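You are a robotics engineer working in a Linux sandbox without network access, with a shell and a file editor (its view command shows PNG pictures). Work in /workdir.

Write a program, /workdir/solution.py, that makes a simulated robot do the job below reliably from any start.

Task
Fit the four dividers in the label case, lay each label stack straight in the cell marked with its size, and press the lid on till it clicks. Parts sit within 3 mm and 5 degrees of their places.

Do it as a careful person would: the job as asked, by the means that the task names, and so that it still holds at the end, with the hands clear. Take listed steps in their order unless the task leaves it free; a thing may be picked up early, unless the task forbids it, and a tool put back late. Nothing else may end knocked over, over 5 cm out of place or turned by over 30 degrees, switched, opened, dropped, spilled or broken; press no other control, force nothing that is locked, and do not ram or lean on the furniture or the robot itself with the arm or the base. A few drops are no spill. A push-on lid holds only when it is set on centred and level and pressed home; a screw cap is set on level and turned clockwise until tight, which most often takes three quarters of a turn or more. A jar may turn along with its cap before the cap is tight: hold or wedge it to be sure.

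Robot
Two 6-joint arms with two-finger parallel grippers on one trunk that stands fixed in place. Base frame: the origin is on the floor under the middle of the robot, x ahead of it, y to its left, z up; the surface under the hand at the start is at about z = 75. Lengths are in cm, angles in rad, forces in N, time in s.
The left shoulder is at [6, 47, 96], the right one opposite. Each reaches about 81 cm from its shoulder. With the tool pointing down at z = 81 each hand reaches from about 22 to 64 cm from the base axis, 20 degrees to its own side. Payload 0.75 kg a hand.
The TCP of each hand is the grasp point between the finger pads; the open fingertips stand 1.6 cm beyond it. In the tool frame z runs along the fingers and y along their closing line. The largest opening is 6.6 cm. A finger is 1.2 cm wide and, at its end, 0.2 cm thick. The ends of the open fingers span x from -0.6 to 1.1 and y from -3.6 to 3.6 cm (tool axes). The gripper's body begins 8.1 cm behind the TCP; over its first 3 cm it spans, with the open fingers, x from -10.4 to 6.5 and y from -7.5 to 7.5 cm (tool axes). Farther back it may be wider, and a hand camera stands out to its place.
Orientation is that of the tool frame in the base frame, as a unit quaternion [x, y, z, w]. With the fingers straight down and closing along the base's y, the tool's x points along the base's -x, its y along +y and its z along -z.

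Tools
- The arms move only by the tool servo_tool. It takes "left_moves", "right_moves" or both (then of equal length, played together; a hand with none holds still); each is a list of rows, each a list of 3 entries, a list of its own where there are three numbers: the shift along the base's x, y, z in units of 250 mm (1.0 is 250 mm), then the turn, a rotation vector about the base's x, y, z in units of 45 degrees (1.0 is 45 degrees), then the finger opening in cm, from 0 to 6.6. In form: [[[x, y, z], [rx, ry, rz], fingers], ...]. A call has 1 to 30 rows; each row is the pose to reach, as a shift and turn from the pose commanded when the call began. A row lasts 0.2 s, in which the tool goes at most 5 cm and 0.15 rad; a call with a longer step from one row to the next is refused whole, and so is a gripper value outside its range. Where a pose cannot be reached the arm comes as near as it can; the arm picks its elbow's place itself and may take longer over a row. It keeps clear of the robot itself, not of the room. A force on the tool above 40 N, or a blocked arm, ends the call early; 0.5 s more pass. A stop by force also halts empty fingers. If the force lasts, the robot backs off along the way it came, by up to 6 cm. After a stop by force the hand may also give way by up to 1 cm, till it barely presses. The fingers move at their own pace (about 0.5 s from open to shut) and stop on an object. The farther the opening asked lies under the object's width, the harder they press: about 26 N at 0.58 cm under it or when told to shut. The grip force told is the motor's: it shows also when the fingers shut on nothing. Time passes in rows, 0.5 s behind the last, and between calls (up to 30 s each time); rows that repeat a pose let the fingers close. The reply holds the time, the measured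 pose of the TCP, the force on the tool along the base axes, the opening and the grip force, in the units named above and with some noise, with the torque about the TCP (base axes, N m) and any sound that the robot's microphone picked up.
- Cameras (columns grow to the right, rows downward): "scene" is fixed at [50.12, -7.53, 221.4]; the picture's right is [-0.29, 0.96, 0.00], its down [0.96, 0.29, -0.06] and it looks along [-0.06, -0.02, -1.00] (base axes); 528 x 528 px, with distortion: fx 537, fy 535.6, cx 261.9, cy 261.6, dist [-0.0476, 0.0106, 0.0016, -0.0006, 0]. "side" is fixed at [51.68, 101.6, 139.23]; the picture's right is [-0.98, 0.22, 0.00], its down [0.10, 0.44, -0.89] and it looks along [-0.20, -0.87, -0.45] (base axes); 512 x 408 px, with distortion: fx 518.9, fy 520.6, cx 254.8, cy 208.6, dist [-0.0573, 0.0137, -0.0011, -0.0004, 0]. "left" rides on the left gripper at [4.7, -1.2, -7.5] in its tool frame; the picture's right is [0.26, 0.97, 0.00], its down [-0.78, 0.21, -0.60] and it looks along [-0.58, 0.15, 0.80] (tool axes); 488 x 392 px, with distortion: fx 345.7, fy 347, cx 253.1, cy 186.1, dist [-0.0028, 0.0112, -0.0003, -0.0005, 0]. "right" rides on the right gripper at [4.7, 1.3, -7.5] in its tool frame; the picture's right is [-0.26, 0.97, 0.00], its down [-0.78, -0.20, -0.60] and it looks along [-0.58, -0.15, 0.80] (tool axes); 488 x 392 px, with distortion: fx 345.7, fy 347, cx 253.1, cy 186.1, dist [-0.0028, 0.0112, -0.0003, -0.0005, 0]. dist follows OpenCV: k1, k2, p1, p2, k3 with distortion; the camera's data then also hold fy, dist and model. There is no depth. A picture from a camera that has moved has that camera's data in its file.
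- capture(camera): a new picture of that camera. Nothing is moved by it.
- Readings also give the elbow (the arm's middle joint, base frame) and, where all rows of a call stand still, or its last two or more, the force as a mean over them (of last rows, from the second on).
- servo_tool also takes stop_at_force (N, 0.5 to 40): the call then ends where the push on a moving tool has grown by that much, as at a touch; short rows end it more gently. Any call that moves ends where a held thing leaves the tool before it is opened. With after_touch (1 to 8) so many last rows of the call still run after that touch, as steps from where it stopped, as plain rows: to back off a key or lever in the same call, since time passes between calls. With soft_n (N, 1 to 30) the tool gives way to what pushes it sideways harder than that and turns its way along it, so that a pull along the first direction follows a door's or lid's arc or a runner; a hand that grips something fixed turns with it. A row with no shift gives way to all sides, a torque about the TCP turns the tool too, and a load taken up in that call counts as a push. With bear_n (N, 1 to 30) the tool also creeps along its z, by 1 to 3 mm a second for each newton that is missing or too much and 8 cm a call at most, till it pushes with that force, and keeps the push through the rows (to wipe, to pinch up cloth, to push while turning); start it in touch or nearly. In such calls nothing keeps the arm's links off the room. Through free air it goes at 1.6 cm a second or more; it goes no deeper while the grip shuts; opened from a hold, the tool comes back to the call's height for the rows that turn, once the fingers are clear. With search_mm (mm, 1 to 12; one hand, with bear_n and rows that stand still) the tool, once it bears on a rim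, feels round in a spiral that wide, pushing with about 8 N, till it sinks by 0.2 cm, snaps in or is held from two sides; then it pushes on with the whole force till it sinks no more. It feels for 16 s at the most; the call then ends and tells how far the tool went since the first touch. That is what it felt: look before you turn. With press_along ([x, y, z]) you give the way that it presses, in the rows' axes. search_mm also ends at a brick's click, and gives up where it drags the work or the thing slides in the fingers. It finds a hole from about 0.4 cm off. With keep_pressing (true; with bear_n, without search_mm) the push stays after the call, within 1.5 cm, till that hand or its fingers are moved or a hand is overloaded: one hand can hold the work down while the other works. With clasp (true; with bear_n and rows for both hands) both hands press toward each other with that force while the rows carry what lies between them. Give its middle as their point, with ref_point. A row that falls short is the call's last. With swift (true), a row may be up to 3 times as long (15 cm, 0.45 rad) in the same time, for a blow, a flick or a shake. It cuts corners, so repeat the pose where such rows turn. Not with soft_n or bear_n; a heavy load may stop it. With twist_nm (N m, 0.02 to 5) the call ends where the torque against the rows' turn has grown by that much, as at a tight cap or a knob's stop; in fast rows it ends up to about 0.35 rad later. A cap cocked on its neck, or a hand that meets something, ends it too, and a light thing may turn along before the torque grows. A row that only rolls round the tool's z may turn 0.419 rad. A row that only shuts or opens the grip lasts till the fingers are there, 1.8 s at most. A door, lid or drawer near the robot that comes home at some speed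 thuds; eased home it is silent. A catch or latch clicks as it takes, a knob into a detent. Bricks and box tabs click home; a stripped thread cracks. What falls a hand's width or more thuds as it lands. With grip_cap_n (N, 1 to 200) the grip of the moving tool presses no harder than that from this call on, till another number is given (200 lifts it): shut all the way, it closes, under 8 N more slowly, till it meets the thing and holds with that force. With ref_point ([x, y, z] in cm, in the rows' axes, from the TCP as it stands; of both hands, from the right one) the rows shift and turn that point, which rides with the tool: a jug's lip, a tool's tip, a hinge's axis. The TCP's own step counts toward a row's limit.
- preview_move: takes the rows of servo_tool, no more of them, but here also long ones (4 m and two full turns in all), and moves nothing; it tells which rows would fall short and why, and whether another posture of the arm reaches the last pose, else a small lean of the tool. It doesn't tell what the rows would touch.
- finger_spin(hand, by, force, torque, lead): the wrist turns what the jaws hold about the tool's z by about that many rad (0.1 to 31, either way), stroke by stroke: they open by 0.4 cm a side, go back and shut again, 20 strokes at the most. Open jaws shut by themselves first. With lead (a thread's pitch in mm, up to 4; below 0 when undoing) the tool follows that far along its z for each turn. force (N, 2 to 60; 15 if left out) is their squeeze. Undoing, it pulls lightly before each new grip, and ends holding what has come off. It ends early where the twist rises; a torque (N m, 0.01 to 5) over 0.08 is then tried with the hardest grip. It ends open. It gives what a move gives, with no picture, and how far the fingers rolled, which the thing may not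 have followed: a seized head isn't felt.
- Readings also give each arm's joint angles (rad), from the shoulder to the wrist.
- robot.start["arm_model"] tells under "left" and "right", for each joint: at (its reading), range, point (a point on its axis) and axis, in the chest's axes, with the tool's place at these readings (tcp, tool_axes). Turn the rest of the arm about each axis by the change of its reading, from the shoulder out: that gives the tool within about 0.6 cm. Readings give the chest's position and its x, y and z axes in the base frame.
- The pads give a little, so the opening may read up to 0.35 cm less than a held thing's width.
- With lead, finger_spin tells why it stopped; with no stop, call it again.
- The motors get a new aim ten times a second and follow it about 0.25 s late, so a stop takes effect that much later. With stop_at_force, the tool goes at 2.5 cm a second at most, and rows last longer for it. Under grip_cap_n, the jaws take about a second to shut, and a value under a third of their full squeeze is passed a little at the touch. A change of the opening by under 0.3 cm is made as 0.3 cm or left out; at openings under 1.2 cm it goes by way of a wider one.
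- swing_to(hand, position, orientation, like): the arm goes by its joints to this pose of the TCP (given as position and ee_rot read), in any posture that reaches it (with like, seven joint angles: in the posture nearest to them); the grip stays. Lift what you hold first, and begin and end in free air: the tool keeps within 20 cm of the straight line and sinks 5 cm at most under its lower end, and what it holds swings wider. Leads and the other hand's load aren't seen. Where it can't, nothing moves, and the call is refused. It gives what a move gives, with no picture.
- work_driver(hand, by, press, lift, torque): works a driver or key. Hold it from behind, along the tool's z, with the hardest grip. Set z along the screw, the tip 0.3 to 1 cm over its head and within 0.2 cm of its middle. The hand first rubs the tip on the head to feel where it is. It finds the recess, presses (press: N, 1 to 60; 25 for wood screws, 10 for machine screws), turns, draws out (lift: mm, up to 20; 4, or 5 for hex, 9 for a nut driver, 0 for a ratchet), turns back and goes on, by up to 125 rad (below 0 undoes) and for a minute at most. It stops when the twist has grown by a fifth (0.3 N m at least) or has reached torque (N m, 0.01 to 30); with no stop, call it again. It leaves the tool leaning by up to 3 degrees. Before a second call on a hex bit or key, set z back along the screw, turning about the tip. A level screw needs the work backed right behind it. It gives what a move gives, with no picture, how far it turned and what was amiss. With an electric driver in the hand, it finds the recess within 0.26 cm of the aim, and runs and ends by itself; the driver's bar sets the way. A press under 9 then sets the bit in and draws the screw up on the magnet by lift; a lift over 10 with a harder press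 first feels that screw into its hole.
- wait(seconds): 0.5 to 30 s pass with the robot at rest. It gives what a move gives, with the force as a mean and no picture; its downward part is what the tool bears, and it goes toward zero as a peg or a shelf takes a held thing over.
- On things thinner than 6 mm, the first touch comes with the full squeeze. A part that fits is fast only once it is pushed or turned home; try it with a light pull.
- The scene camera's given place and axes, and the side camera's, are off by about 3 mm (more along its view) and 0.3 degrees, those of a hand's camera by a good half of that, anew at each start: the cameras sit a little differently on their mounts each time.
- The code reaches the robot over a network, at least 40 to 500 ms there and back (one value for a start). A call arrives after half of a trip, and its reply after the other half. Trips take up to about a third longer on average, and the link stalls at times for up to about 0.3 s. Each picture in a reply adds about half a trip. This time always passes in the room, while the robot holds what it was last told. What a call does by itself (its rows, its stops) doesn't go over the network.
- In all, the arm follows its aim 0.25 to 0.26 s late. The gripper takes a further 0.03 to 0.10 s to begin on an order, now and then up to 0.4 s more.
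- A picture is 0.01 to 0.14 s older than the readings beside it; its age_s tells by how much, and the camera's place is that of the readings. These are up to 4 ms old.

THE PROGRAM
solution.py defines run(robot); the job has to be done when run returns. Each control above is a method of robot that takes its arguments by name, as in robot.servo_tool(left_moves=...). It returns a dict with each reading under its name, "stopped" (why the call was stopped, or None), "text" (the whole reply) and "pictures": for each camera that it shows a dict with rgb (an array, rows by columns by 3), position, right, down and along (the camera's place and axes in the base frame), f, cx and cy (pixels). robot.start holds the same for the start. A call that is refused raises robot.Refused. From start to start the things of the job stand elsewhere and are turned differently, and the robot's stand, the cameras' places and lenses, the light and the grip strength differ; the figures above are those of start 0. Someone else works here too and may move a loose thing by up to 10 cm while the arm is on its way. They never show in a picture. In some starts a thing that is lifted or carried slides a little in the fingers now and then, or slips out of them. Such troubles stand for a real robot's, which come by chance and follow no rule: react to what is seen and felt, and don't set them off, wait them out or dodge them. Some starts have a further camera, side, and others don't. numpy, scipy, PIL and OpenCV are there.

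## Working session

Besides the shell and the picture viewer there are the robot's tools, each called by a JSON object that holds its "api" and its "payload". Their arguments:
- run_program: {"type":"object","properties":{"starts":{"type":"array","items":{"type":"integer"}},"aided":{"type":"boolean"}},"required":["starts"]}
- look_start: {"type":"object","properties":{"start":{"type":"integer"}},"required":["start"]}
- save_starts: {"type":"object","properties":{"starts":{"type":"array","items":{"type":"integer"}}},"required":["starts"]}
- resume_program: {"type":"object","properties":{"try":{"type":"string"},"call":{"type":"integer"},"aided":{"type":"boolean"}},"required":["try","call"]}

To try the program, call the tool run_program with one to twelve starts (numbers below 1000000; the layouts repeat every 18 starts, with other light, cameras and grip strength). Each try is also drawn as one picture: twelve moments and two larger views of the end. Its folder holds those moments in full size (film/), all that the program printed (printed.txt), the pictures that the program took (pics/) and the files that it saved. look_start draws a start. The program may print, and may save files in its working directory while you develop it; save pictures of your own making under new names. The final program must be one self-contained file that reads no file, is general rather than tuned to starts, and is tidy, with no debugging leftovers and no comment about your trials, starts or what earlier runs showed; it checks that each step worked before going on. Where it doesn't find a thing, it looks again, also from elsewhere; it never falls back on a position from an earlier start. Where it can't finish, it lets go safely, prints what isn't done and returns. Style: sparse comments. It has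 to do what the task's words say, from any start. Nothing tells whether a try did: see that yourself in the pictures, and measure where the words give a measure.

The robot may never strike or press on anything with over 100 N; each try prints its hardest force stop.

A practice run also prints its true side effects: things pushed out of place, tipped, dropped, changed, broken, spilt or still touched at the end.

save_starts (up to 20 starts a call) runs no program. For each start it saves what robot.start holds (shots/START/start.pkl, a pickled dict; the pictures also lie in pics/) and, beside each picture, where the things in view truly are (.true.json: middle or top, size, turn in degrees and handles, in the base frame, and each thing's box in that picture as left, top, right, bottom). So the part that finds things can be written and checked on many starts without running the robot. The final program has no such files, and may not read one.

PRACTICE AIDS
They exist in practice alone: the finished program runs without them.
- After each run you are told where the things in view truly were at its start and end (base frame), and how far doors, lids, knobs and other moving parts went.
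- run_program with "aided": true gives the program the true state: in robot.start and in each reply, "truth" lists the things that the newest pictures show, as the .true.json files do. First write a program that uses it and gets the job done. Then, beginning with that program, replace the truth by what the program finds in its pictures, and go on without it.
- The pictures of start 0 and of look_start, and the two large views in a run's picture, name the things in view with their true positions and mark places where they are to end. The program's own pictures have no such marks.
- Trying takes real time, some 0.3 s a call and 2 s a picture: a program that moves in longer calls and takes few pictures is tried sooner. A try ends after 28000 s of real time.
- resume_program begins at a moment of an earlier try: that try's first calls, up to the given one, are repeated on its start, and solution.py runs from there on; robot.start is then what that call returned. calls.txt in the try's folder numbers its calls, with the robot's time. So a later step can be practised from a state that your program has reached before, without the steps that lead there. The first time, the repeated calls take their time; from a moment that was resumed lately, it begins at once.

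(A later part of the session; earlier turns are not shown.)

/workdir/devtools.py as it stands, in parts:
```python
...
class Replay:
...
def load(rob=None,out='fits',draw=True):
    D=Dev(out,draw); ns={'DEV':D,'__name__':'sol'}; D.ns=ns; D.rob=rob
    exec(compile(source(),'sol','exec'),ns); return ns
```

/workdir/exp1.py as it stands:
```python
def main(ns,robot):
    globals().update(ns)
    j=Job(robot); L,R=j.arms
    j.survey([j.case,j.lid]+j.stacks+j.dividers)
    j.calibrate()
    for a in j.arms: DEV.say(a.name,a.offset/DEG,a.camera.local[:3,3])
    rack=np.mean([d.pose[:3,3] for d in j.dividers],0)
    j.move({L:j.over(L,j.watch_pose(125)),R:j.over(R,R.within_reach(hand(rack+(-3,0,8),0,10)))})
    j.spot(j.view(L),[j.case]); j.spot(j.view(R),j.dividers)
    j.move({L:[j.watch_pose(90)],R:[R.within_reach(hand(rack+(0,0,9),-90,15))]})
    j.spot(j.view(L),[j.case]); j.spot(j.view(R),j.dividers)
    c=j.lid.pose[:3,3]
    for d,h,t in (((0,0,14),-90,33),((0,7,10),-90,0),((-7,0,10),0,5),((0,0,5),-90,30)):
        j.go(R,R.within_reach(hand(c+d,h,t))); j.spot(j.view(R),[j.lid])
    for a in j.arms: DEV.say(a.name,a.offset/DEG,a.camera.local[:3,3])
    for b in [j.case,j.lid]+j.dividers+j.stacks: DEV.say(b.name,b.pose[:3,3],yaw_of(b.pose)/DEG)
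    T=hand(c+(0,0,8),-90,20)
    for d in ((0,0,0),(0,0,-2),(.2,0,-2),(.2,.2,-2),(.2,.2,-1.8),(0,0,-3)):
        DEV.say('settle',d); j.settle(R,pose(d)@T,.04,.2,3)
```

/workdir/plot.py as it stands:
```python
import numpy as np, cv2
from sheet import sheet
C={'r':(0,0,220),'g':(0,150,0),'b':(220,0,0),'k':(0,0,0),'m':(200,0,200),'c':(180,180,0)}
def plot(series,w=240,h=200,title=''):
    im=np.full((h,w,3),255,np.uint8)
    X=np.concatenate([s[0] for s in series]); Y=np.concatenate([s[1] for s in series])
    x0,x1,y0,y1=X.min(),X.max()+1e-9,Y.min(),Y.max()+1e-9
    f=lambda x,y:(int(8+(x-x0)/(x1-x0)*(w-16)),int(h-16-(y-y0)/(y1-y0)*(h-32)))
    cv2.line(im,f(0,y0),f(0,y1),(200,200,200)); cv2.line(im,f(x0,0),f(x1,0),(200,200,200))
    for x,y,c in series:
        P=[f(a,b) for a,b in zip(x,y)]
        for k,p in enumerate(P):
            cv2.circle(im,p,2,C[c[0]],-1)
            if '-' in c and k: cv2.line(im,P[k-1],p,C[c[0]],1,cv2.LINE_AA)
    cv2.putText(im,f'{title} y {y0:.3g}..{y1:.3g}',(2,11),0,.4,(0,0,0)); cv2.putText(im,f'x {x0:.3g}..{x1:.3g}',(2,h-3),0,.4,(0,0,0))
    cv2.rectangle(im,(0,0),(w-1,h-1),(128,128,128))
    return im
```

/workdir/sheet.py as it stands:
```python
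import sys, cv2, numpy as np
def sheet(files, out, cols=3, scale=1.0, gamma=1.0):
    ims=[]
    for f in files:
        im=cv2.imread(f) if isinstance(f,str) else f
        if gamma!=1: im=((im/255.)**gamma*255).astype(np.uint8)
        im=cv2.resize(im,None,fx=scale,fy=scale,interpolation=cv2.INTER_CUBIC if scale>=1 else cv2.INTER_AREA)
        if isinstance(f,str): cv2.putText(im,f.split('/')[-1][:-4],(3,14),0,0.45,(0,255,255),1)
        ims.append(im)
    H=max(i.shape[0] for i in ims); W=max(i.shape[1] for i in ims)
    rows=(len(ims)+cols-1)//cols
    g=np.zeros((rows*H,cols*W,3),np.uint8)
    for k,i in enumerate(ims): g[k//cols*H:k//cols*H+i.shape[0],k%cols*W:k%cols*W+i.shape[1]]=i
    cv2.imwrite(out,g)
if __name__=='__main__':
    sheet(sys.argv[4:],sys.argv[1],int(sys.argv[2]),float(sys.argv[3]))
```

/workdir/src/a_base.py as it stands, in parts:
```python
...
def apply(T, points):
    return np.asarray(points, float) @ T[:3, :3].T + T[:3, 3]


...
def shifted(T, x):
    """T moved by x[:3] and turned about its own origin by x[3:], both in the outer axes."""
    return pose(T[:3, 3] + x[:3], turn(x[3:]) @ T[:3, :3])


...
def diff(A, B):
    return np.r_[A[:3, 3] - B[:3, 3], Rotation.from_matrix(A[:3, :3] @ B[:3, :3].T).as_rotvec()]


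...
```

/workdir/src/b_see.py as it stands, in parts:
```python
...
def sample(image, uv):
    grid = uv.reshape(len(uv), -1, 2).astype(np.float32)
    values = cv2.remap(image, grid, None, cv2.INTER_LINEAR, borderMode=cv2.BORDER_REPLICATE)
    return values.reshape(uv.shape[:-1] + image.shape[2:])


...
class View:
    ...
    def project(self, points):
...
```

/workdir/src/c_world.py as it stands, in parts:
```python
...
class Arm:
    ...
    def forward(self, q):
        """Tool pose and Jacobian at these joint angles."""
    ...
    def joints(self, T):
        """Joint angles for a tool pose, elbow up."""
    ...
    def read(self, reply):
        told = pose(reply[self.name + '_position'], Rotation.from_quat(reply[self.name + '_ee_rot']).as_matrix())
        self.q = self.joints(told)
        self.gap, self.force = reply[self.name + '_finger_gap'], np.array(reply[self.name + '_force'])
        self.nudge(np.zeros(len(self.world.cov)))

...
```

{"api": "run_program", "payload": {"starts": [4,11], "aided": true}}

```text
start 4: the program ran to its end; ended at 109 s after 85 calls; force stops 0; side effects: none; picture: runs/007_start4/film.png
truly, at the start (base frame, cm): label case middle [52.3, -11.8, 76.5], turned -94.0 degrees; long divider middle [50.7, -26.8, 76.4], turned -1.0 degrees; short divider middle [50.7, -30.3, 76.4], turned -1.0 degrees; long divider middle [50.6, -33.8, 76.4], turned -1.0 degrees; short divider middle [50.6, -37.3, 76.4], turned -1.0 degrees; label stack middle [48.9, 5.8, 76.5], turned -82.0 degrees; label stack middle [41.9, 21.7, 76.5], turned -90.0 degrees; label stack middle [54.6, 14.5, 76.5], turned -88.0 degrees; label stack middle [42.8, 5.6, 76.5], turned -93.0 degrees; label stack middle [54.1, 22.6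, 76.5], turned -80.0 degrees; label stack middle [55.0, 6.2, 76.5], turned -90.0 degrees; label stack middle [48.0, 22.1, 76.5], turned -80.0 degrees; label stack middle [42.4, 13.5, 76.5], turned -82.0 degrees; label stack middle [48.5, 14.0, 76.5], turned -87.0 degrees; case lid middle [50.4, -50.9, 77.0], turned -91.0 degrees; label stack tray middle [48.5, 14.0, 75.6], turned -87.0 degrees
truly, at the end (base frame, cm): label case middle [52.3, -11.8, 76.5], turned -94.0 degrees; long divider middle [50.7, -26.8, 76.4], turned -1.0 degrees; short divider middle [50.7, -30.3, 76.4], turned -1.0 degrees; long divider middle [50.6, -33.8, 76.4], turned -1.0 degrees; short divider middle [50.6, -37.3, 76.4], turned -1.0 degrees; label stack middle [48.9, 5.8, 76.5], turned -82.0 degrees; label stack middle [41.9, 21.7, 76.5], turned -90.0 degrees; label stack middle [54.6, 14.5, 76.5], turned -88.0 degrees; label stack middle [42.8, 5.6, 76.5], turned -93.0 degrees; label stack middle [54.1, 22.6, 76.5], turned -80.0 degrees; label stack middle [55.0, 6.2, 76.5], turned -90.0 degrees; label stack middle [48.0, 22.1, 76.5], turned -80.0 degrees; label stack middle [42.4, 13.5, 76.5], turned -82.0 degrees; label stack middle [48.5, 14.0, 76.5], turned -87.0 degrees; case lid middle [50.4, -50.9, 77.0], turned -91.0 degrees; label stack tray middle [48.5, 14.0, 75.6], turned -87.0 degrees

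start 11: the program ran to its end; ended at 105 s after 85 calls; force stops 0; side effects: none; picture: runs/007_start11/film.png
truly, at the start (base frame, cm): label case middle [50.0, -11.8, 76.5], turned -96.0 degrees; long divider middle [49.4, -28.3, 76.4], turned 1.0 degrees; short divider middle [49.5, -31.8, 76.4], turned 1.0 degrees; long divider middle [49.6, -35.3, 76.4], turned 1.0 degrees; short divider middle [49.6, -38.8, 76.4], turned 1.0 degrees; label stack middle [49.5, 5.7, 76.5], turned -89.0 degrees; label stack middle [44.4, 22.4, 76.5], turned -97.0 degrees; label stack middle [56.1, 13.7, 76.5], turned -95.0 degrees; label stack middle [43.4, 6.2, 76.5], turned -100.0 degrees; label stack middle [56.6, 21.8, 76.5], turned -87.0 degrees; label stack middle [55.5, 5.4, 76.5], turned -97.0 degrees; label stack middle [50.5, 22.0, 76.5], turned -87.0 degrees; label stack middle [43.9, 14.1, 76.5], turned -89.0 degrees; label stack middle [50.0, 13.9, 76.5], turned -94.0 degrees; case lid middle [49.9, -52.4, 77.0], turned -89.0 degrees; label stack tray middle [50.0, 13.9, 75.6], turned -94.0 degrees
truly, at the end (base frame, cm): label case middle [50.0, -11.8, 76.5], turned -96.0 degrees; long divider middle [49.4, -28.3, 76.4], turned 1.0 degrees; short divider middle [49.5, -31.8, 76.4], turned 1.0 degrees; long divider middle [49.6, -35.3, 76.4], turned 1.0 degrees; short divider middle [49.6, -38.8, 76.4], turned 1.0 degrees; label stack middle [49.5, 5.7, 76.5], turned -89.0 degrees; label stack middle [44.4, 22.4, 76.5], turned -97.0 degrees; label stack middle [56.1, 13.7, 76.5], turned -95.0 degrees; label stack middle [43.4, 6.2, 76.5], turned -100.0 degrees; label stack middle [56.6, 21.8, 76.5], turned -87.0 degrees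; label stack middle [55.5, 5.4, 76.5], turned -97.0 degrees; label stack middle [50.5, 22.0, 76.5], turned -87.0 degrees; label stack middle [43.9, 14.1, 76.5], turned -89.0 degrees; label stack middle [50.0, 13.9, 76.5], turned -94.0 degrees; case lid middle [49.9, -52.4, 77.0], turned -89.0 degrees; label stack tray middle [50.0, 13.9, 75.6], turned -94.0 degrees
```

```bash
cd /workdir; grep -v '^  t' runs/007_start4/log.txt | head -30; python - <<'EOF'
import pickle,numpy as np
np.set_printoptions(precision=1,suppress=True,linewidth=200)
o=sum([pickle.load(open(f'runs/007_start{s}/out.pkl','rb')) for s in(4,11)],[])
for t in dict.fromkeys(x[0] for x in o):
    e=np.array([x[2] for x in o if x[0]==t])*[10,10,10,57.3,57.3,57.3]; print(t,'mean',e.mean(0)[:3],'rms',np.sqrt((e**2).mean(0)),'max',abs(e).max(0)[:3])
EOF
```

```text
13 22 every row is in reach
13 18 every row is in reach
10 22 every row is in reach
15 14 every row is in reach
('hold0', 0) mean [-0.5  0.4 -0.3] rms [1.2 0.9 1.5 0.2 0.2 0.2] max [2.5 1.6 4.3]
('hold0', 1) mean [-0.  -0.3  0.3] rms [1.2 0.7 1.2 0.2 0.2 0.2] max [2.5 1.4 3.3]
('hold0', 2) mean [ 0.3 -0.2  0. ] rms [1.1 0.7 1.1 0.2 0.2 0.2] max [2.2 1.4 2.3]
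('hold3', 0) mean [0.2 0.2 0. ] rms [0.8 0.7 1.9 0.2 0.2 0.2] max [1.6 1.6 3.7]
('hold3', 1) mean [-0.3  0.2 -0.1] rms [1.  0.8 1.  0.2 0.3 0.2] max [2.4 1.6 2.3]
('hold3', 2) mean [ 0.3 -0.1 -0.1] rms [1.  0.9 1.  0.2 0.2 0.2] max [1.9 1.7 2.1]
('soft0', 0) mean [-0.7 -0.3 -0.3] rms [1.5 1.1 3.1 0.2 0.3 0.2] max [3.  1.8 5.9]
('soft0', 1) mean [ 0.2 -0.   0.2] rms [0.7 0.8 0.6 0.2 0.1 0.2] max [1.6 1.9 1.5]
('soft0', 2) mean [ 0.5  0.3 -0.1] rms [0.9 0.9 0.9 0.2 0.2 0.2] max [1.7 2.  2.3]
('soft3', 0) mean [-0.4 -0.4  0.1] rms [1.4 1.  2.7 0.2 0.3 0.2] max [3.1 1.9 5.1]
('soft3', 1) mean [-0.1  0.1  0.3] rms [0.9 0.5 1.2 0.2 0.3 0.2] max [2.5 0.9 2.8]
('soft3', 2) mean [0.5 0.3 0.2] rms [0.9 0.7 1.1 0.2 0.3 0.2] max [2.3 1.7 2.2]
('down', 'up') mean [ 0.   0.1 -4. ] rms [1.1 1.2 4.5 0.3 0.6 0.3] max [2.4 2.3 8.2]
('down', 0) mean [0.5 0.  3.7] rms [1.1 0.8 3.9 0.3 0.4 0.2] max [2.3 1.6 5.5]
('down', 1) mean [-0.3 -0.2  0.5] rms [0.7 0.6 1.5 0.2 0.3 0.2] max [1.3 1.4 3.5]
('down', 2) mean [-0.5  0.1 -0.4] rms [0.9 0.7 1.3 0.2 0.2 0.2] max [2.1 1.1 2.7]
('down0', 'up') mean [ -3.9  -0.3 -13.8] rms [ 4.3  2.4 14.3  0.7  1.6  0.3] max [ 7.   3.8 19.5]
('down0', 0) mean [ 2.  -0.3  4.7] rms [2.2 1.2 5.2 0.2 0.5 0.2] max [3.5 2.3 8.8]
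('down0', 1) mean [2.7 0.3 8.5] rms [3.2 2.  8.8 0.6 1.2 0.2] max [ 5.4  4.9 13.3]
('down0', 2) mean [-0.2  0.4  2.2] rms [0.8 1.2 4.2 0.3 0.5 0.2] max [1.9 2.3 9.6]
```

```bash
cd /workdir && export OMP_NUM_THREADS=1; cat > t10.py <<'EOF'
import pickle,devtools,cv2,numpy as np
from plot import *
globals().update(devtools.load(None,'viz/fits'))
ims=[]
for run,side in (('007_start11',1),('007_start4',0)):
    rob=devtools.Replay('runs/'+run); j=Job(rob); R=j.arms[side]
    T=R.forward(R.q)[0]; qs=[];cs=[];raw=[]
    for n,kw,r in rob.t[1:]:
        if n!='servo_tool': continue
        p,w,g=kw[R.name+'_moves'][-1]; T=shifted(T,np.r_[np.array(p)*25,np.array(w)*np.pi/4]); R.read(r); qs.append(R.q); cs.append(R.joints(T))
    qs=np.array(qs)*1e3; cs=np.array(cs)*1e3; dq=np.diff(qs,axis=0); e=(cs-qs)[1:]
    for k in range(6): ims.append(plot([(np.clip(dq[:48,k],-25,25),e[:48,k],'r'),(np.clip(dq[48:64,k],-25,25),e[48:64,k],'b'),(np.clip(dq[64:,k],-25,25),e[64:,k],'g')],title=f'j{k+1} e'))
    for k in range(6): ims.append(plot([(np.arange(48),qs[1:49,k]-qs[1:49,k].mean(),'k-'),(np.arange(48),cs[1:49,k]-cs[1:49,k].mean(),'r-')],title=f'j{k+1}'))
sheet(ims,'viz/a.png',6)
EOF
python t10.py
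```

```text
(no output)
```

View /workdir/viz/a.png

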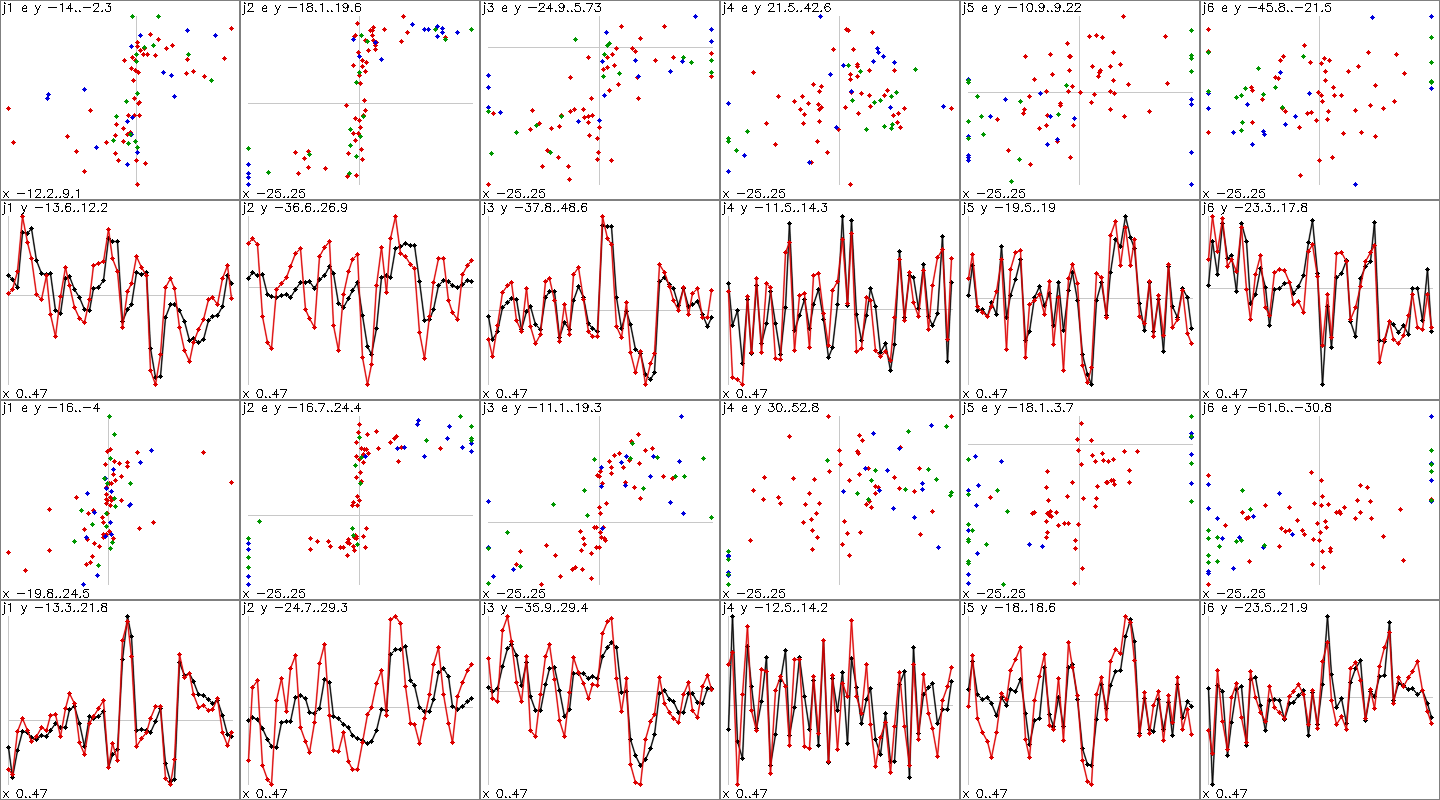

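```bash
cd /workdir && export OMP_NUM_THREADS=1; cat > t11.py <<'EOF'
import devtools,cv2,numpy as np,replay,io,contextlib
from sheet import sheet
# rectify lid views at assumed heights
ims=[]
for st in (11,4):
    rob=devtools.Replay(f'runs/006_start{st}'); ns=devtools.load(rob,'viz/fits',False); globals().update(ns); views=[]
    old=Job.view
    def view(self,arm,calibrate=False):
        v=old(self,arm,calibrate); v.eye0=v.eye().copy(); views.append((v,self)); return v
    Job.view=view; e={}
    with contextlib.redirect_stdout(io.StringIO()):
        try: exec(open('exp1.py').read(),e); e['main'](ns,rob)
        except devtools.End: pass
    j=views[-1][1]
    for v,_ in views[-5:-1]:
        v.camera=None; v.told=v.eye0
        x,y=np.meshgrid(np.arange(-10,10,.05),np.arange(-11,11,.05),indexing='ij')
        im=sample(v.rgb,v.project(apply(j.lid.pose,np.stack([x,y,x*0+1.0],-1)))).astype(np.uint8)[:,:,::-1].copy()
        for k in (-8.15,8.15): cv2.line(im,(0,int((k+10)*20)),(60,int((k+10)*20)),(0,0,255))
        for k in (-9.65,9.65): cv2.line(im,(int((k+11)*20),0),(int((k+11)*20),60),(0,0,255))
        ims.append(im)
sheet(ims,'viz/a.png',4,.9)
EOF
python t11.py
```

```text
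(no output)
```

View /workdir/viz/a.png

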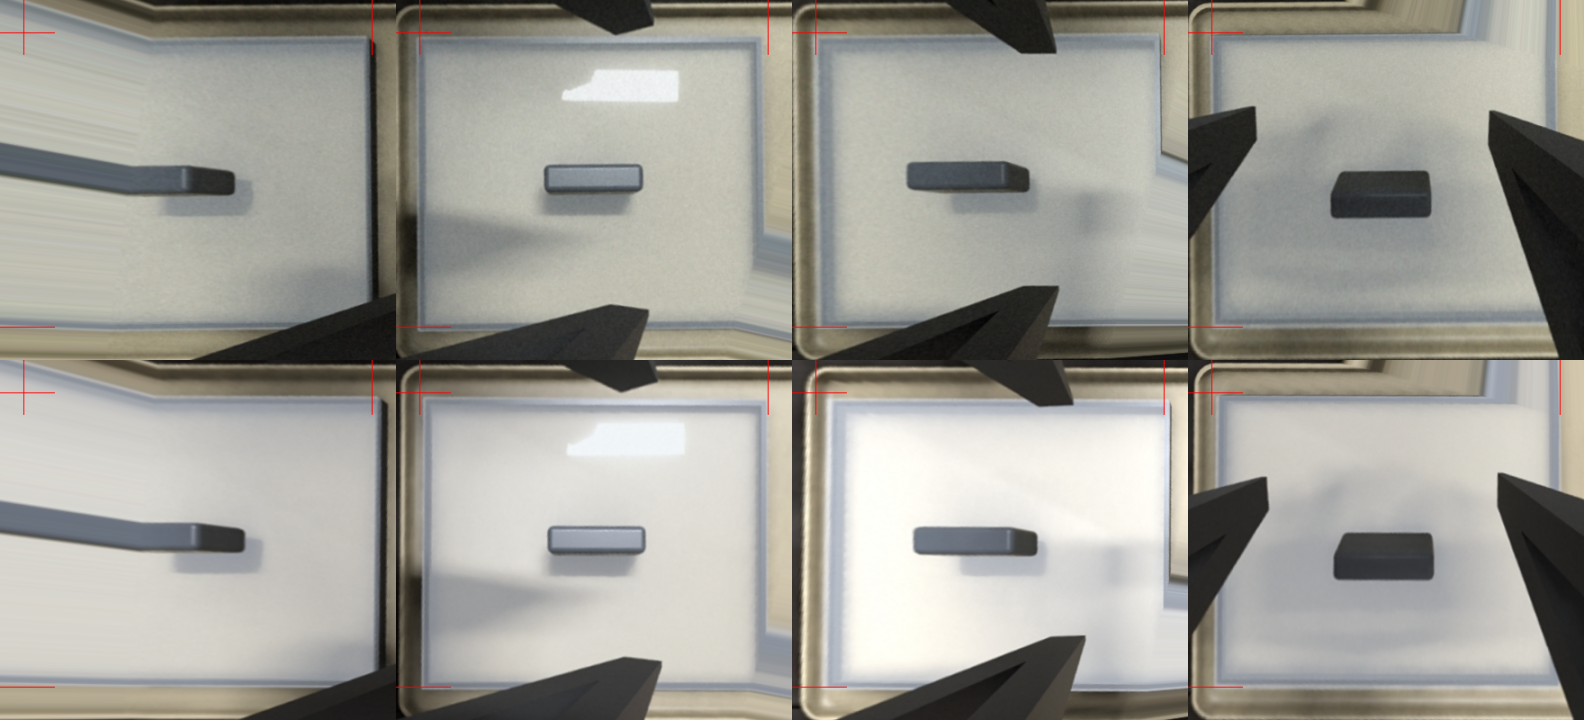

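```bash
cd /workdir && wc -l src/* && cat src/a_base.py
```

```text
  210 src/a_base.py
  120 src/b_see.py
  282 src/c_world.py
  156 src/d_job.py
  768 total
"""Fits the dividers, the label stacks and the lid of the label case. Lengths in cm."""
import itertools

import cv2
import numpy as np
from scipy.optimize import linear_sum_assignment
from scipy.spatial.transform import Rotation

X, Y, Z = np.eye(3)
NONE = np.zeros(3)
DEG = np.pi / 180
SIGNS = (-1, 1)

TABLE = 75.0
TRAY_FLOOR = TABLE + 0.4
CASE = np.array([15.6, 18.6, 3.0])
WALL, CASE_FLOOR = 0.3, 0.47
PITCH = np.array([5.1, 6.1])
STACK = np.array([2.7, 4.8, 2.3])
BAND = 3.2
LONG, SHORT, THICK, HIGH = 17.9, 14.9, 0.3, 2.0
RACK_PITCH = 3.5
LID = np.array([16.3, 19.3, 1.1])
HANDLE = np.array([1.2, 4.6, 3.3])

# size: colour of its band and mark, and its cell
SIZES = {
    'L': ((45, 90, 185), (1, -1)), 'M': ((50, 140, 65), (1, 0)), 'S': ((235, 205, 45), (1, 1)),
    'XXXL': ((115, 65, 165), (0, -1)), 'XXL': ((230, 125, 40), (0, 0)), 'XL': ((205, 50, 48), (0, 1)),
    '6XL': ((230, 230, 230), (-1, -1)), '5XL': ((55, 160, 165), (-1, 0)), '4XL': ((235, 160, 190), (-1, 1)),
}
DARK, SLATE, GREY, PALE, WHITE = (50, 50, 52), (90, 96, 108), (130, 132, 135), (185, 190, 190), (215, 220, 222)
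BEIGE = (175, 168, 145)


class Trouble(Exception):
    """A step did not work out."""


# ---------------------------------------------------------------- geometry

def turn(vector):
    return Rotation.from_rotvec(vector).as_matrix()


def pose(position=NONE, rotation=np.eye(3)):
    T = np.eye(4)
    T[:3, :3], T[:3, 3] = rotation, position
    return T


def flat(x, y, z, yaw=0.0):
    return pose((x, y, z), turn(Z * yaw))


def yaw_of(T):
    return np.arctan2(T[1, 0], T[0, 0])


def inv(T):
    return pose(-T[:3, :3].T @ T[:3, 3], T[:3, :3].T)


def apply(T, points):
    return np.asarray(points, float) @ T[:3, :3].T + T[:3, 3]


def twist(x):
    return pose(x[:3], turn(x[3:]))


def shifted(T, x):
    """T moved by x[:3] and turned about its own origin by x[3:], both in the outer axes."""
    return pose(T[:3, 3] + x[:3], turn(x[3:]) @ T[:3, :3])


def raised(T, height):
    return pose(Z * height) @ T


def diff(A, B):
    return np.r_[A[:3, 3] - B[:3, 3], Rotation.from_matrix(A[:3, :3] @ B[:3, :3].T).as_rotvec()]


def spread(shift, angle):
    return np.r_[np.ones(3) * shift, np.ones(3) * angle * DEG]


# ---------------------------------------------------------------- shapes

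def edge(a, b, out, inner, outer, seen=NONE, unseen=NONE):
    """Points on an edge that shows while the face `seen` looks at the eye and the face `unseen` does not."""
    a, b = np.array(a, float), np.array(b, float)
    length = np.linalg.norm(b - a)
    count = int(np.clip(length / 0.2, 2, 8 + length * 1.5))
    return [np.r_[a + (b - a) * (k + 0.5) / count, (b - a) / length, out, inner, outer, seen, unseen, count ** -0.6]
            for k in range(count)]


def frame(centre, size, inner, outer, sign=1):
    """The four edges of a level rectangle."""
    rows = []
    for (u, v), s in itertools.product(((X, Y), (Y, X)), SIGNS):
        middle, half = centre + s * u * (u[:2] @ size[:2]) / 2, v * (v[:2] @ size[:2] / 2 - 0.15)
        rows += edge(middle - half, middle + half, s * sign * u, inner, outer)
    return rows


def outline(box, colour, ground, skip=lambda u, v: False):
    """The edges of a box that can be its silhouette."""
    centre, size = box
    rows = []
    for (i, j), s, t in itertools.product(itertools.permutations(range(3), 2), SIGNS, SIGNS):
        u, v, w = s * np.eye(3)[i], t * np.eye(3)[j], np.eye(3)[3 - i - j]
        middle, half = centre + (u + v) * size / 2, w * np.maximum(size / 2 - 0.12, size / 5)
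        if not skip(u, v):
            rows += edge(middle - half, middle + half, u + v, colour, ground, u, v)
    return rows


def block(x, y, bottom, size):
    return np.array([x, y, bottom + size[2] / 2]), np.array(size, float)


class Shape:
    """Edges for the hand cameras, boxes that hide things, and a sketch from above for the scene camera."""

    def __init__(self, edges, boxes=(), sketch=()):
        rows = np.array(edges)
        self.point, self.along, self.out, self.inner, self.outer, self.seen, self.unseen = np.hsplit(rows[:, :21], 7)
        self.weight, self.boxes, self.sketch = rows[:, 21], boxes, sketch


def case_shape():
    edges = frame(Z * CASE[2], CASE, WHITE, DARK) + frame(Z * CASE[2], CASE - 2 * WALL, WHITE, GREY, -1)
    sketch = [(0, 0, *CASE[:2], PALE)]
    for colour, cell in SIZES.values():
        x, y = PITCH * cell
        edges += frame(np.array([x, y, CASE_FLOOR]), (3.59, 4.59), GREY if min(colour) > 150 else colour, PALE)
        sketch.append((x, y, 3.6, 4.6, colour))
    boxes = []
    for s in SIGNS:
        boxes += [block(s * (CASE[0] - WALL) / 2, 0, 0, (WALL, CASE[1], CASE[2])),
                  block(0, s * (CASE[1] - WALL) / 2, 0, (CASE[0], WALL, CASE[2]))]
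        for t in SIGNS:
            boxes += [block(s * 7.3, t * PITCH[1] / 2, CASE_FLOOR, (0.4, 0.9, 1.9)),
                      block(s * PITCH[0] / 2, t * 8.8, CASE_FLOOR, (0.9, 0.4, 1.9))]
    return Shape(edges, boxes, sketch)


def stack_shape(colour):
    width, length, height = STACK
    end = (length - BAND) / 2
    edges = outline(block(0, 0, 0, (width, BAND, height)), colour, GREY, lambda u, v: u[1] or v[1] or u[2] + v[2] < 1)
    for s in SIGNS:
        edges += outline(block(0, s * (length - end) / 2, 0, (width - 0.06, end, height - 0.03)), DARK, GREY,
                         lambda u, v: s * (u[1] + v[1]) < 0 or u[2] + v[2] < 0)
        y = s * BAND / 2
        edges += edge((-1.2, y, height), (1.2, y, height), s * Y, colour, DARK, Z)
        for t in SIGNS:
            edges += edge((t * width / 2, y, 0.8), (t * width / 2, y, height - 0.2), s * Y, colour, DARK, t * X)
    sketch = [(0, 0, width + 2.4, length + 2, GREY), (0, 0, width, length, DARK), (0, 0, width, BAND, colour)]
    return Shape(edges, [block(0, 0, 0, STACK)], sketch)


def divider_shape(length):
    box = block(0, 0, 0, (length, THICK, HIGH))
    edges = outline(box, DARK, BEIGE, lambda u, v: not (u[0] or v[0]))
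    notch, half = PITCH[1] / 2 if length == LONG else PITCH[0] / 2, length / 2 - 0.15
    for (a, b), s in itertools.product(((-half, -notch - 0.5), (0.5 - notch, notch - 0.5), (notch + 0.5, half)), SIGNS):
        y = s * THICK / 2
        edges += edge((a, y, HIGH), (b, y, HIGH), s * Y + Z, SLATE, BEIGE, Z, s * Y)
        edges += edge((a, y, HIGH), (b, y, HIGH), s * Y - Z, SLATE, DARK, Z, -s * Y)
        edges += edge((a, y, 0), (b, y, 0), s * Y - Z, DARK, BEIGE, s * Y, -Z)
    return Shape(edges, [box], [(0, 0, LONG + 1.5, RACK_PITCH, BEIGE), (0, 0, length, 0.45, SLATE)])


def lid_shape():
    cap = block(0, 0, 0, LID)
    handle = block(0, 0, LID[2], HANDLE - Z * LID[2])
    edges = outline(handle, DARK, PALE) + outline(cap, DARK, BEIGE, lambda u, v: v[2] >= 0)
    for u, s in itertools.product((X, Y), SIGNS):
        middle, half = (s * u / 2 + Z) * LID, (X + Y - u) * (LID / 2 - 0.4)
        edges += edge(middle - half, middle + half, s * u - Z, PALE, DARK, Z, -s * u)
    return Shape(edges, [cap, handle], [(0, 0, 11, 14, PALE), (0, 0, HANDLE[0] + 0.2, HANDLE[1] + 0.2, SLATE)])


def fingers_shape(gap):
    edges = []
    for s in SIGNS:
        front, back = np.array([0.79, s * gap / 2, 1.75]), np.array([-0.19, s * (gap / 2 - 0.01), 1.74])
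        outer, rise, fall = front + s * 0.175 * Y, np.array([0.199, s * 0.441, -1]), np.array([-0.365, s * 0.101, -1])
        edges += edge(front + 0.15 * (back - front), front + 0.85 * (back - front), -s * Y, DARK, PALE)
        edges += edge(outer + 0.2 * rise, outer + 3 * rise, (1, s * 0.5, 0.5), DARK, PALE)
        edges += edge(back + 0.2 * fall, back + 4 * fall, -s * Y, DARK, PALE)
    return Shape(edges)


def finger_hulls(gap):
    hulls = []
    for s in SIGNS:
        hulls.append([(x + dx * d, s * (gap / 2 + y + dy * d), 1.75 - d)
                      for d in (0, 7.5) for x, dx in ((0.79, 0.2), (-0.19, -0.365)) for y, dy in ((0, 0.1), (0.18, 0.44))])
        hulls.append([(x, s * (gap / 2 + y), z)
                      for x, z in ((2.25, -3.85), (2.8, -4.4), (3.1, -6.5), (0, -6.5), (0, -4)) for y in (0.58, 3.4)])
    return hulls


BODY_HULLS = [list(itertools.product(*ranges)) for ranges in (
    ((-3.5, 3.5), (-7.5, 7.5), (-12, -6)), ((-10.4, 6.5), (-2.8, 2.8), (-14, -7.5)), ((-4, 4), (-4, 4), (-24, -10)))]
```

```bash
cd /workdir && cat src/b_see.py
```

```text
# ---------------------------------------------------------------- pictures

def sample(image, uv):
    grid = uv.reshape(len(uv), -1, 2).astype(np.float32)
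    values = cv2.remap(image, grid, None, cv2.INTER_LINEAR, borderMode=cv2.BORDER_REPLICATE)
    return values.reshape(uv.shape[:-1] + image.shape[2:])


def tone(rgb):
    return np.log(np.asarray(rgb, np.float32) + 20)


def unit(v):
    return v / (np.linalg.norm(v, axis=-1, keepdims=True) + 1e-9)


class View:
    def __init__(self, picture, camera=None):
        self.camera, self.rgb = camera, picture['rgb'].astype(np.float32)
        self.focal = np.array([picture['f'], picture.get('fy', picture['f'])])
        self.centre, self.dist = np.array([picture['cx'], picture['cy']]), picture.get('dist', np.zeros(5))
        self.told = pose(picture['position'], np.stack([picture['right'], picture['down'], picture['along']], 1))
        self.sharp = cv2.GaussianBlur(self.rgb, (0, 0), 0.6)
        self.soft = tone(cv2.GaussianBlur(self.rgb, (0, 0), 1.2))
        self.mask = np.zeros(self.rgb.shape[:2], np.uint8)

    def eye(self):
        return self.camera.pose if self.camera else self.told

    def project(self, points):
        p = apply(inv(self.eye()), points)
        x, y = np.moveaxis(p[..., :2] / np.maximum(p[..., 2:], 0.5), -1, 0)
        r = np.minimum(x * x + y * y, 2)
        k1, k2, p1, p2, k3 = self.dist
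        gain = 1 + r * (k1 + r * (k2 + r * k3))
        bent = [x * gain + 2 * p1 * x * y + p2 * (r + 2 * x * x), y * gain + p1 * (r + 2 * y * y) + 2 * p2 * x * y]
        return np.stack(bent, -1) * self.focal + self.centre

    def cover(self, T, hulls):
        for hull in hulls:
            points = apply(T, hull)
            if apply(inv(self.eye()), points)[:, 2].max() > 1:
                corners = cv2.convexHull(np.round(self.project(points)).astype(np.int32))
                cv2.fillConvexPoly(self.mask, corners, 1)
                cv2.polylines(self.mask, [corners], True, 1, 6)

    def free(self, uv):
        height, width = self.mask.shape
        u, v = np.moveaxis(np.round(uv).astype(int), -1, 0)
        inside = (u >= 2) & (u < width - 2) & (v >= 2) & (v < height - 2)
        return inside & (self.mask[np.clip(v, 0, height - 1), np.clip(u, 0, width - 1)] == 0)

    def find_edges(self, uv, normal, contrast, reach):
        """Offset along the normal, and trust, of the nearest step in colour of the expected kind."""
        s = np.arange(-reach - 1.5, reach + 1.6, 0.5)
        across = np.array([-1.5, 0, 1.5])[:, None] * (normal[:, ::-1] * (-1, 1))[:, None, None]
        points = uv[:, None, None] + s[:, None, None] * normal[:, None, None] + across
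        level = (sample(self.sharp, points).mean(2) * unit(contrast)[:, None]).sum(2)
        slope = (level[:, 2:] - level[:, :-2]) * self.free(points[:, 1:-1, 1])
        before, here, after, s = slope[:, :-2], slope[:, 1:-1], slope[:, 2:], s[2:-2]
        merit = (here >= before) * (here > after) * np.sqrt(np.maximum(here, 0)) * np.exp(-0.6 * (s / reach) ** 2)
        best = np.arange(len(uv)), merit.argmax(1)
        a, b, c = before[best], here[best], after[best]
        offset = s[best[1]] + 0.5 * np.clip(0.5 * (a - c) / np.minimum(a - 2 * b + c, -1e-6), -1, 1)
        return offset, (merit[best] > 0) * np.clip((b - 2.5) / 8, 0, 1)

    def match(self, uv, normal, contrast, weight, reach):
        """Score and shift at which the edges lie best on the picture."""
        line = np.arange(-reach, reach + 1, 2)
        shifts = np.stack(np.meshgrid(line, line), -1).reshape(-1, 2)
        at = uv[:, None] + shifts
        step = sample(self.soft, at + 2 * normal[:, None]) - sample(self.soft, at - 2 * normal[:, None])
        along = np.maximum((step * unit(contrast)[:, None]).sum(2), 0)
        alike = along / (np.linalg.norm(step, axis=2) + 0.03)
        strong = np.minimum(along / (0.5 * np.linalg.norm(contrast, axis=1)[:, None]), 1)
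        score = weight @ (strong * alike ** 4 * self.free(at)) * (1 - 0.15 * (shifts ** 2).sum(1) / reach ** 2)
        return score.max(), shifts[score.argmax()]


class Plan:
    """The scene camera's picture as a map of the table at one height."""
    ORIGIN, EXTENT, SCALE = np.array([15.0, -85.0]), (62, 140), 4

    def __init__(self, view, height):
        x, y = np.indices(np.multiply(self.EXTENT, self.SCALE)) / self.SCALE + self.ORIGIN[:, None, None]
        self.xy = np.stack([x, y], -1)
        self.rgb = sample(view.sharp, view.project(np.stack([x, y, np.full_like(x, height)], -1)))
        self.map = self.channels(self.rgb)

    @staticmethod
    def channels(rgb):
        return tone(rgb) @ np.float32([[0.33, 1, 0.55], [0.33, -1, 0.55], [0.33, 0, -1.1]])

    def scores(self, sketch, yaws):
        """For each place, how well the sketch fits there and at which yaw."""
        half = np.max([(abs(x) + w / 2, abs(y) + h / 2) for x, y, w, h, _ in sketch], 0)
        rows, cols = np.int32(half * self.SCALE)
        grid = np.moveaxis(np.mgrid[-rows:rows + 1, -cols:cols + 1], 0, -1) / self.SCALE
        padded = cv2.copyMakeBorder(self.map, rows, rows, cols, cols, cv2.BORDER_REPLICATE)
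        scores = []
        for yaw in yaws:
            local = grid @ turn(Z * yaw)[:2, :2]
            image = np.ones(grid.shape[:2] + (3,)) * sketch[0][4]
            for x, y, w, h, colour in sketch:
                inside = np.clip((np.array([w, h]) / 2 - abs(local - (x, y))) * self.SCALE + 0.5, 0, 1)
                image += inside.prod(2)[..., None] * (colour - image)
            pattern = self.channels(cv2.GaussianBlur(image, (0, 0), 0.9))
            scores.append(cv2.matchTemplate(padded, pattern, cv2.TM_CCOEFF_NORMED))
        return np.max(scores, 0), np.asarray(yaws)[np.argmax(scores, 0)]

    def plain(self, size):
        """Where the ground is pale and not strongly coloured."""
        mean = cv2.blur(self.rgb, (size * self.SCALE,) * 2)
        return (mean.min(2) > 0.6 * mean.max(2)) & (mean.mean(2) > 0.5 * np.percentile(self.rgb.mean(2), 97))

    def best(self, score, yaw):
        at = np.unravel_index(score.argmax(), score.shape)
        return score[at], self.xy[at], yaw[at]
```

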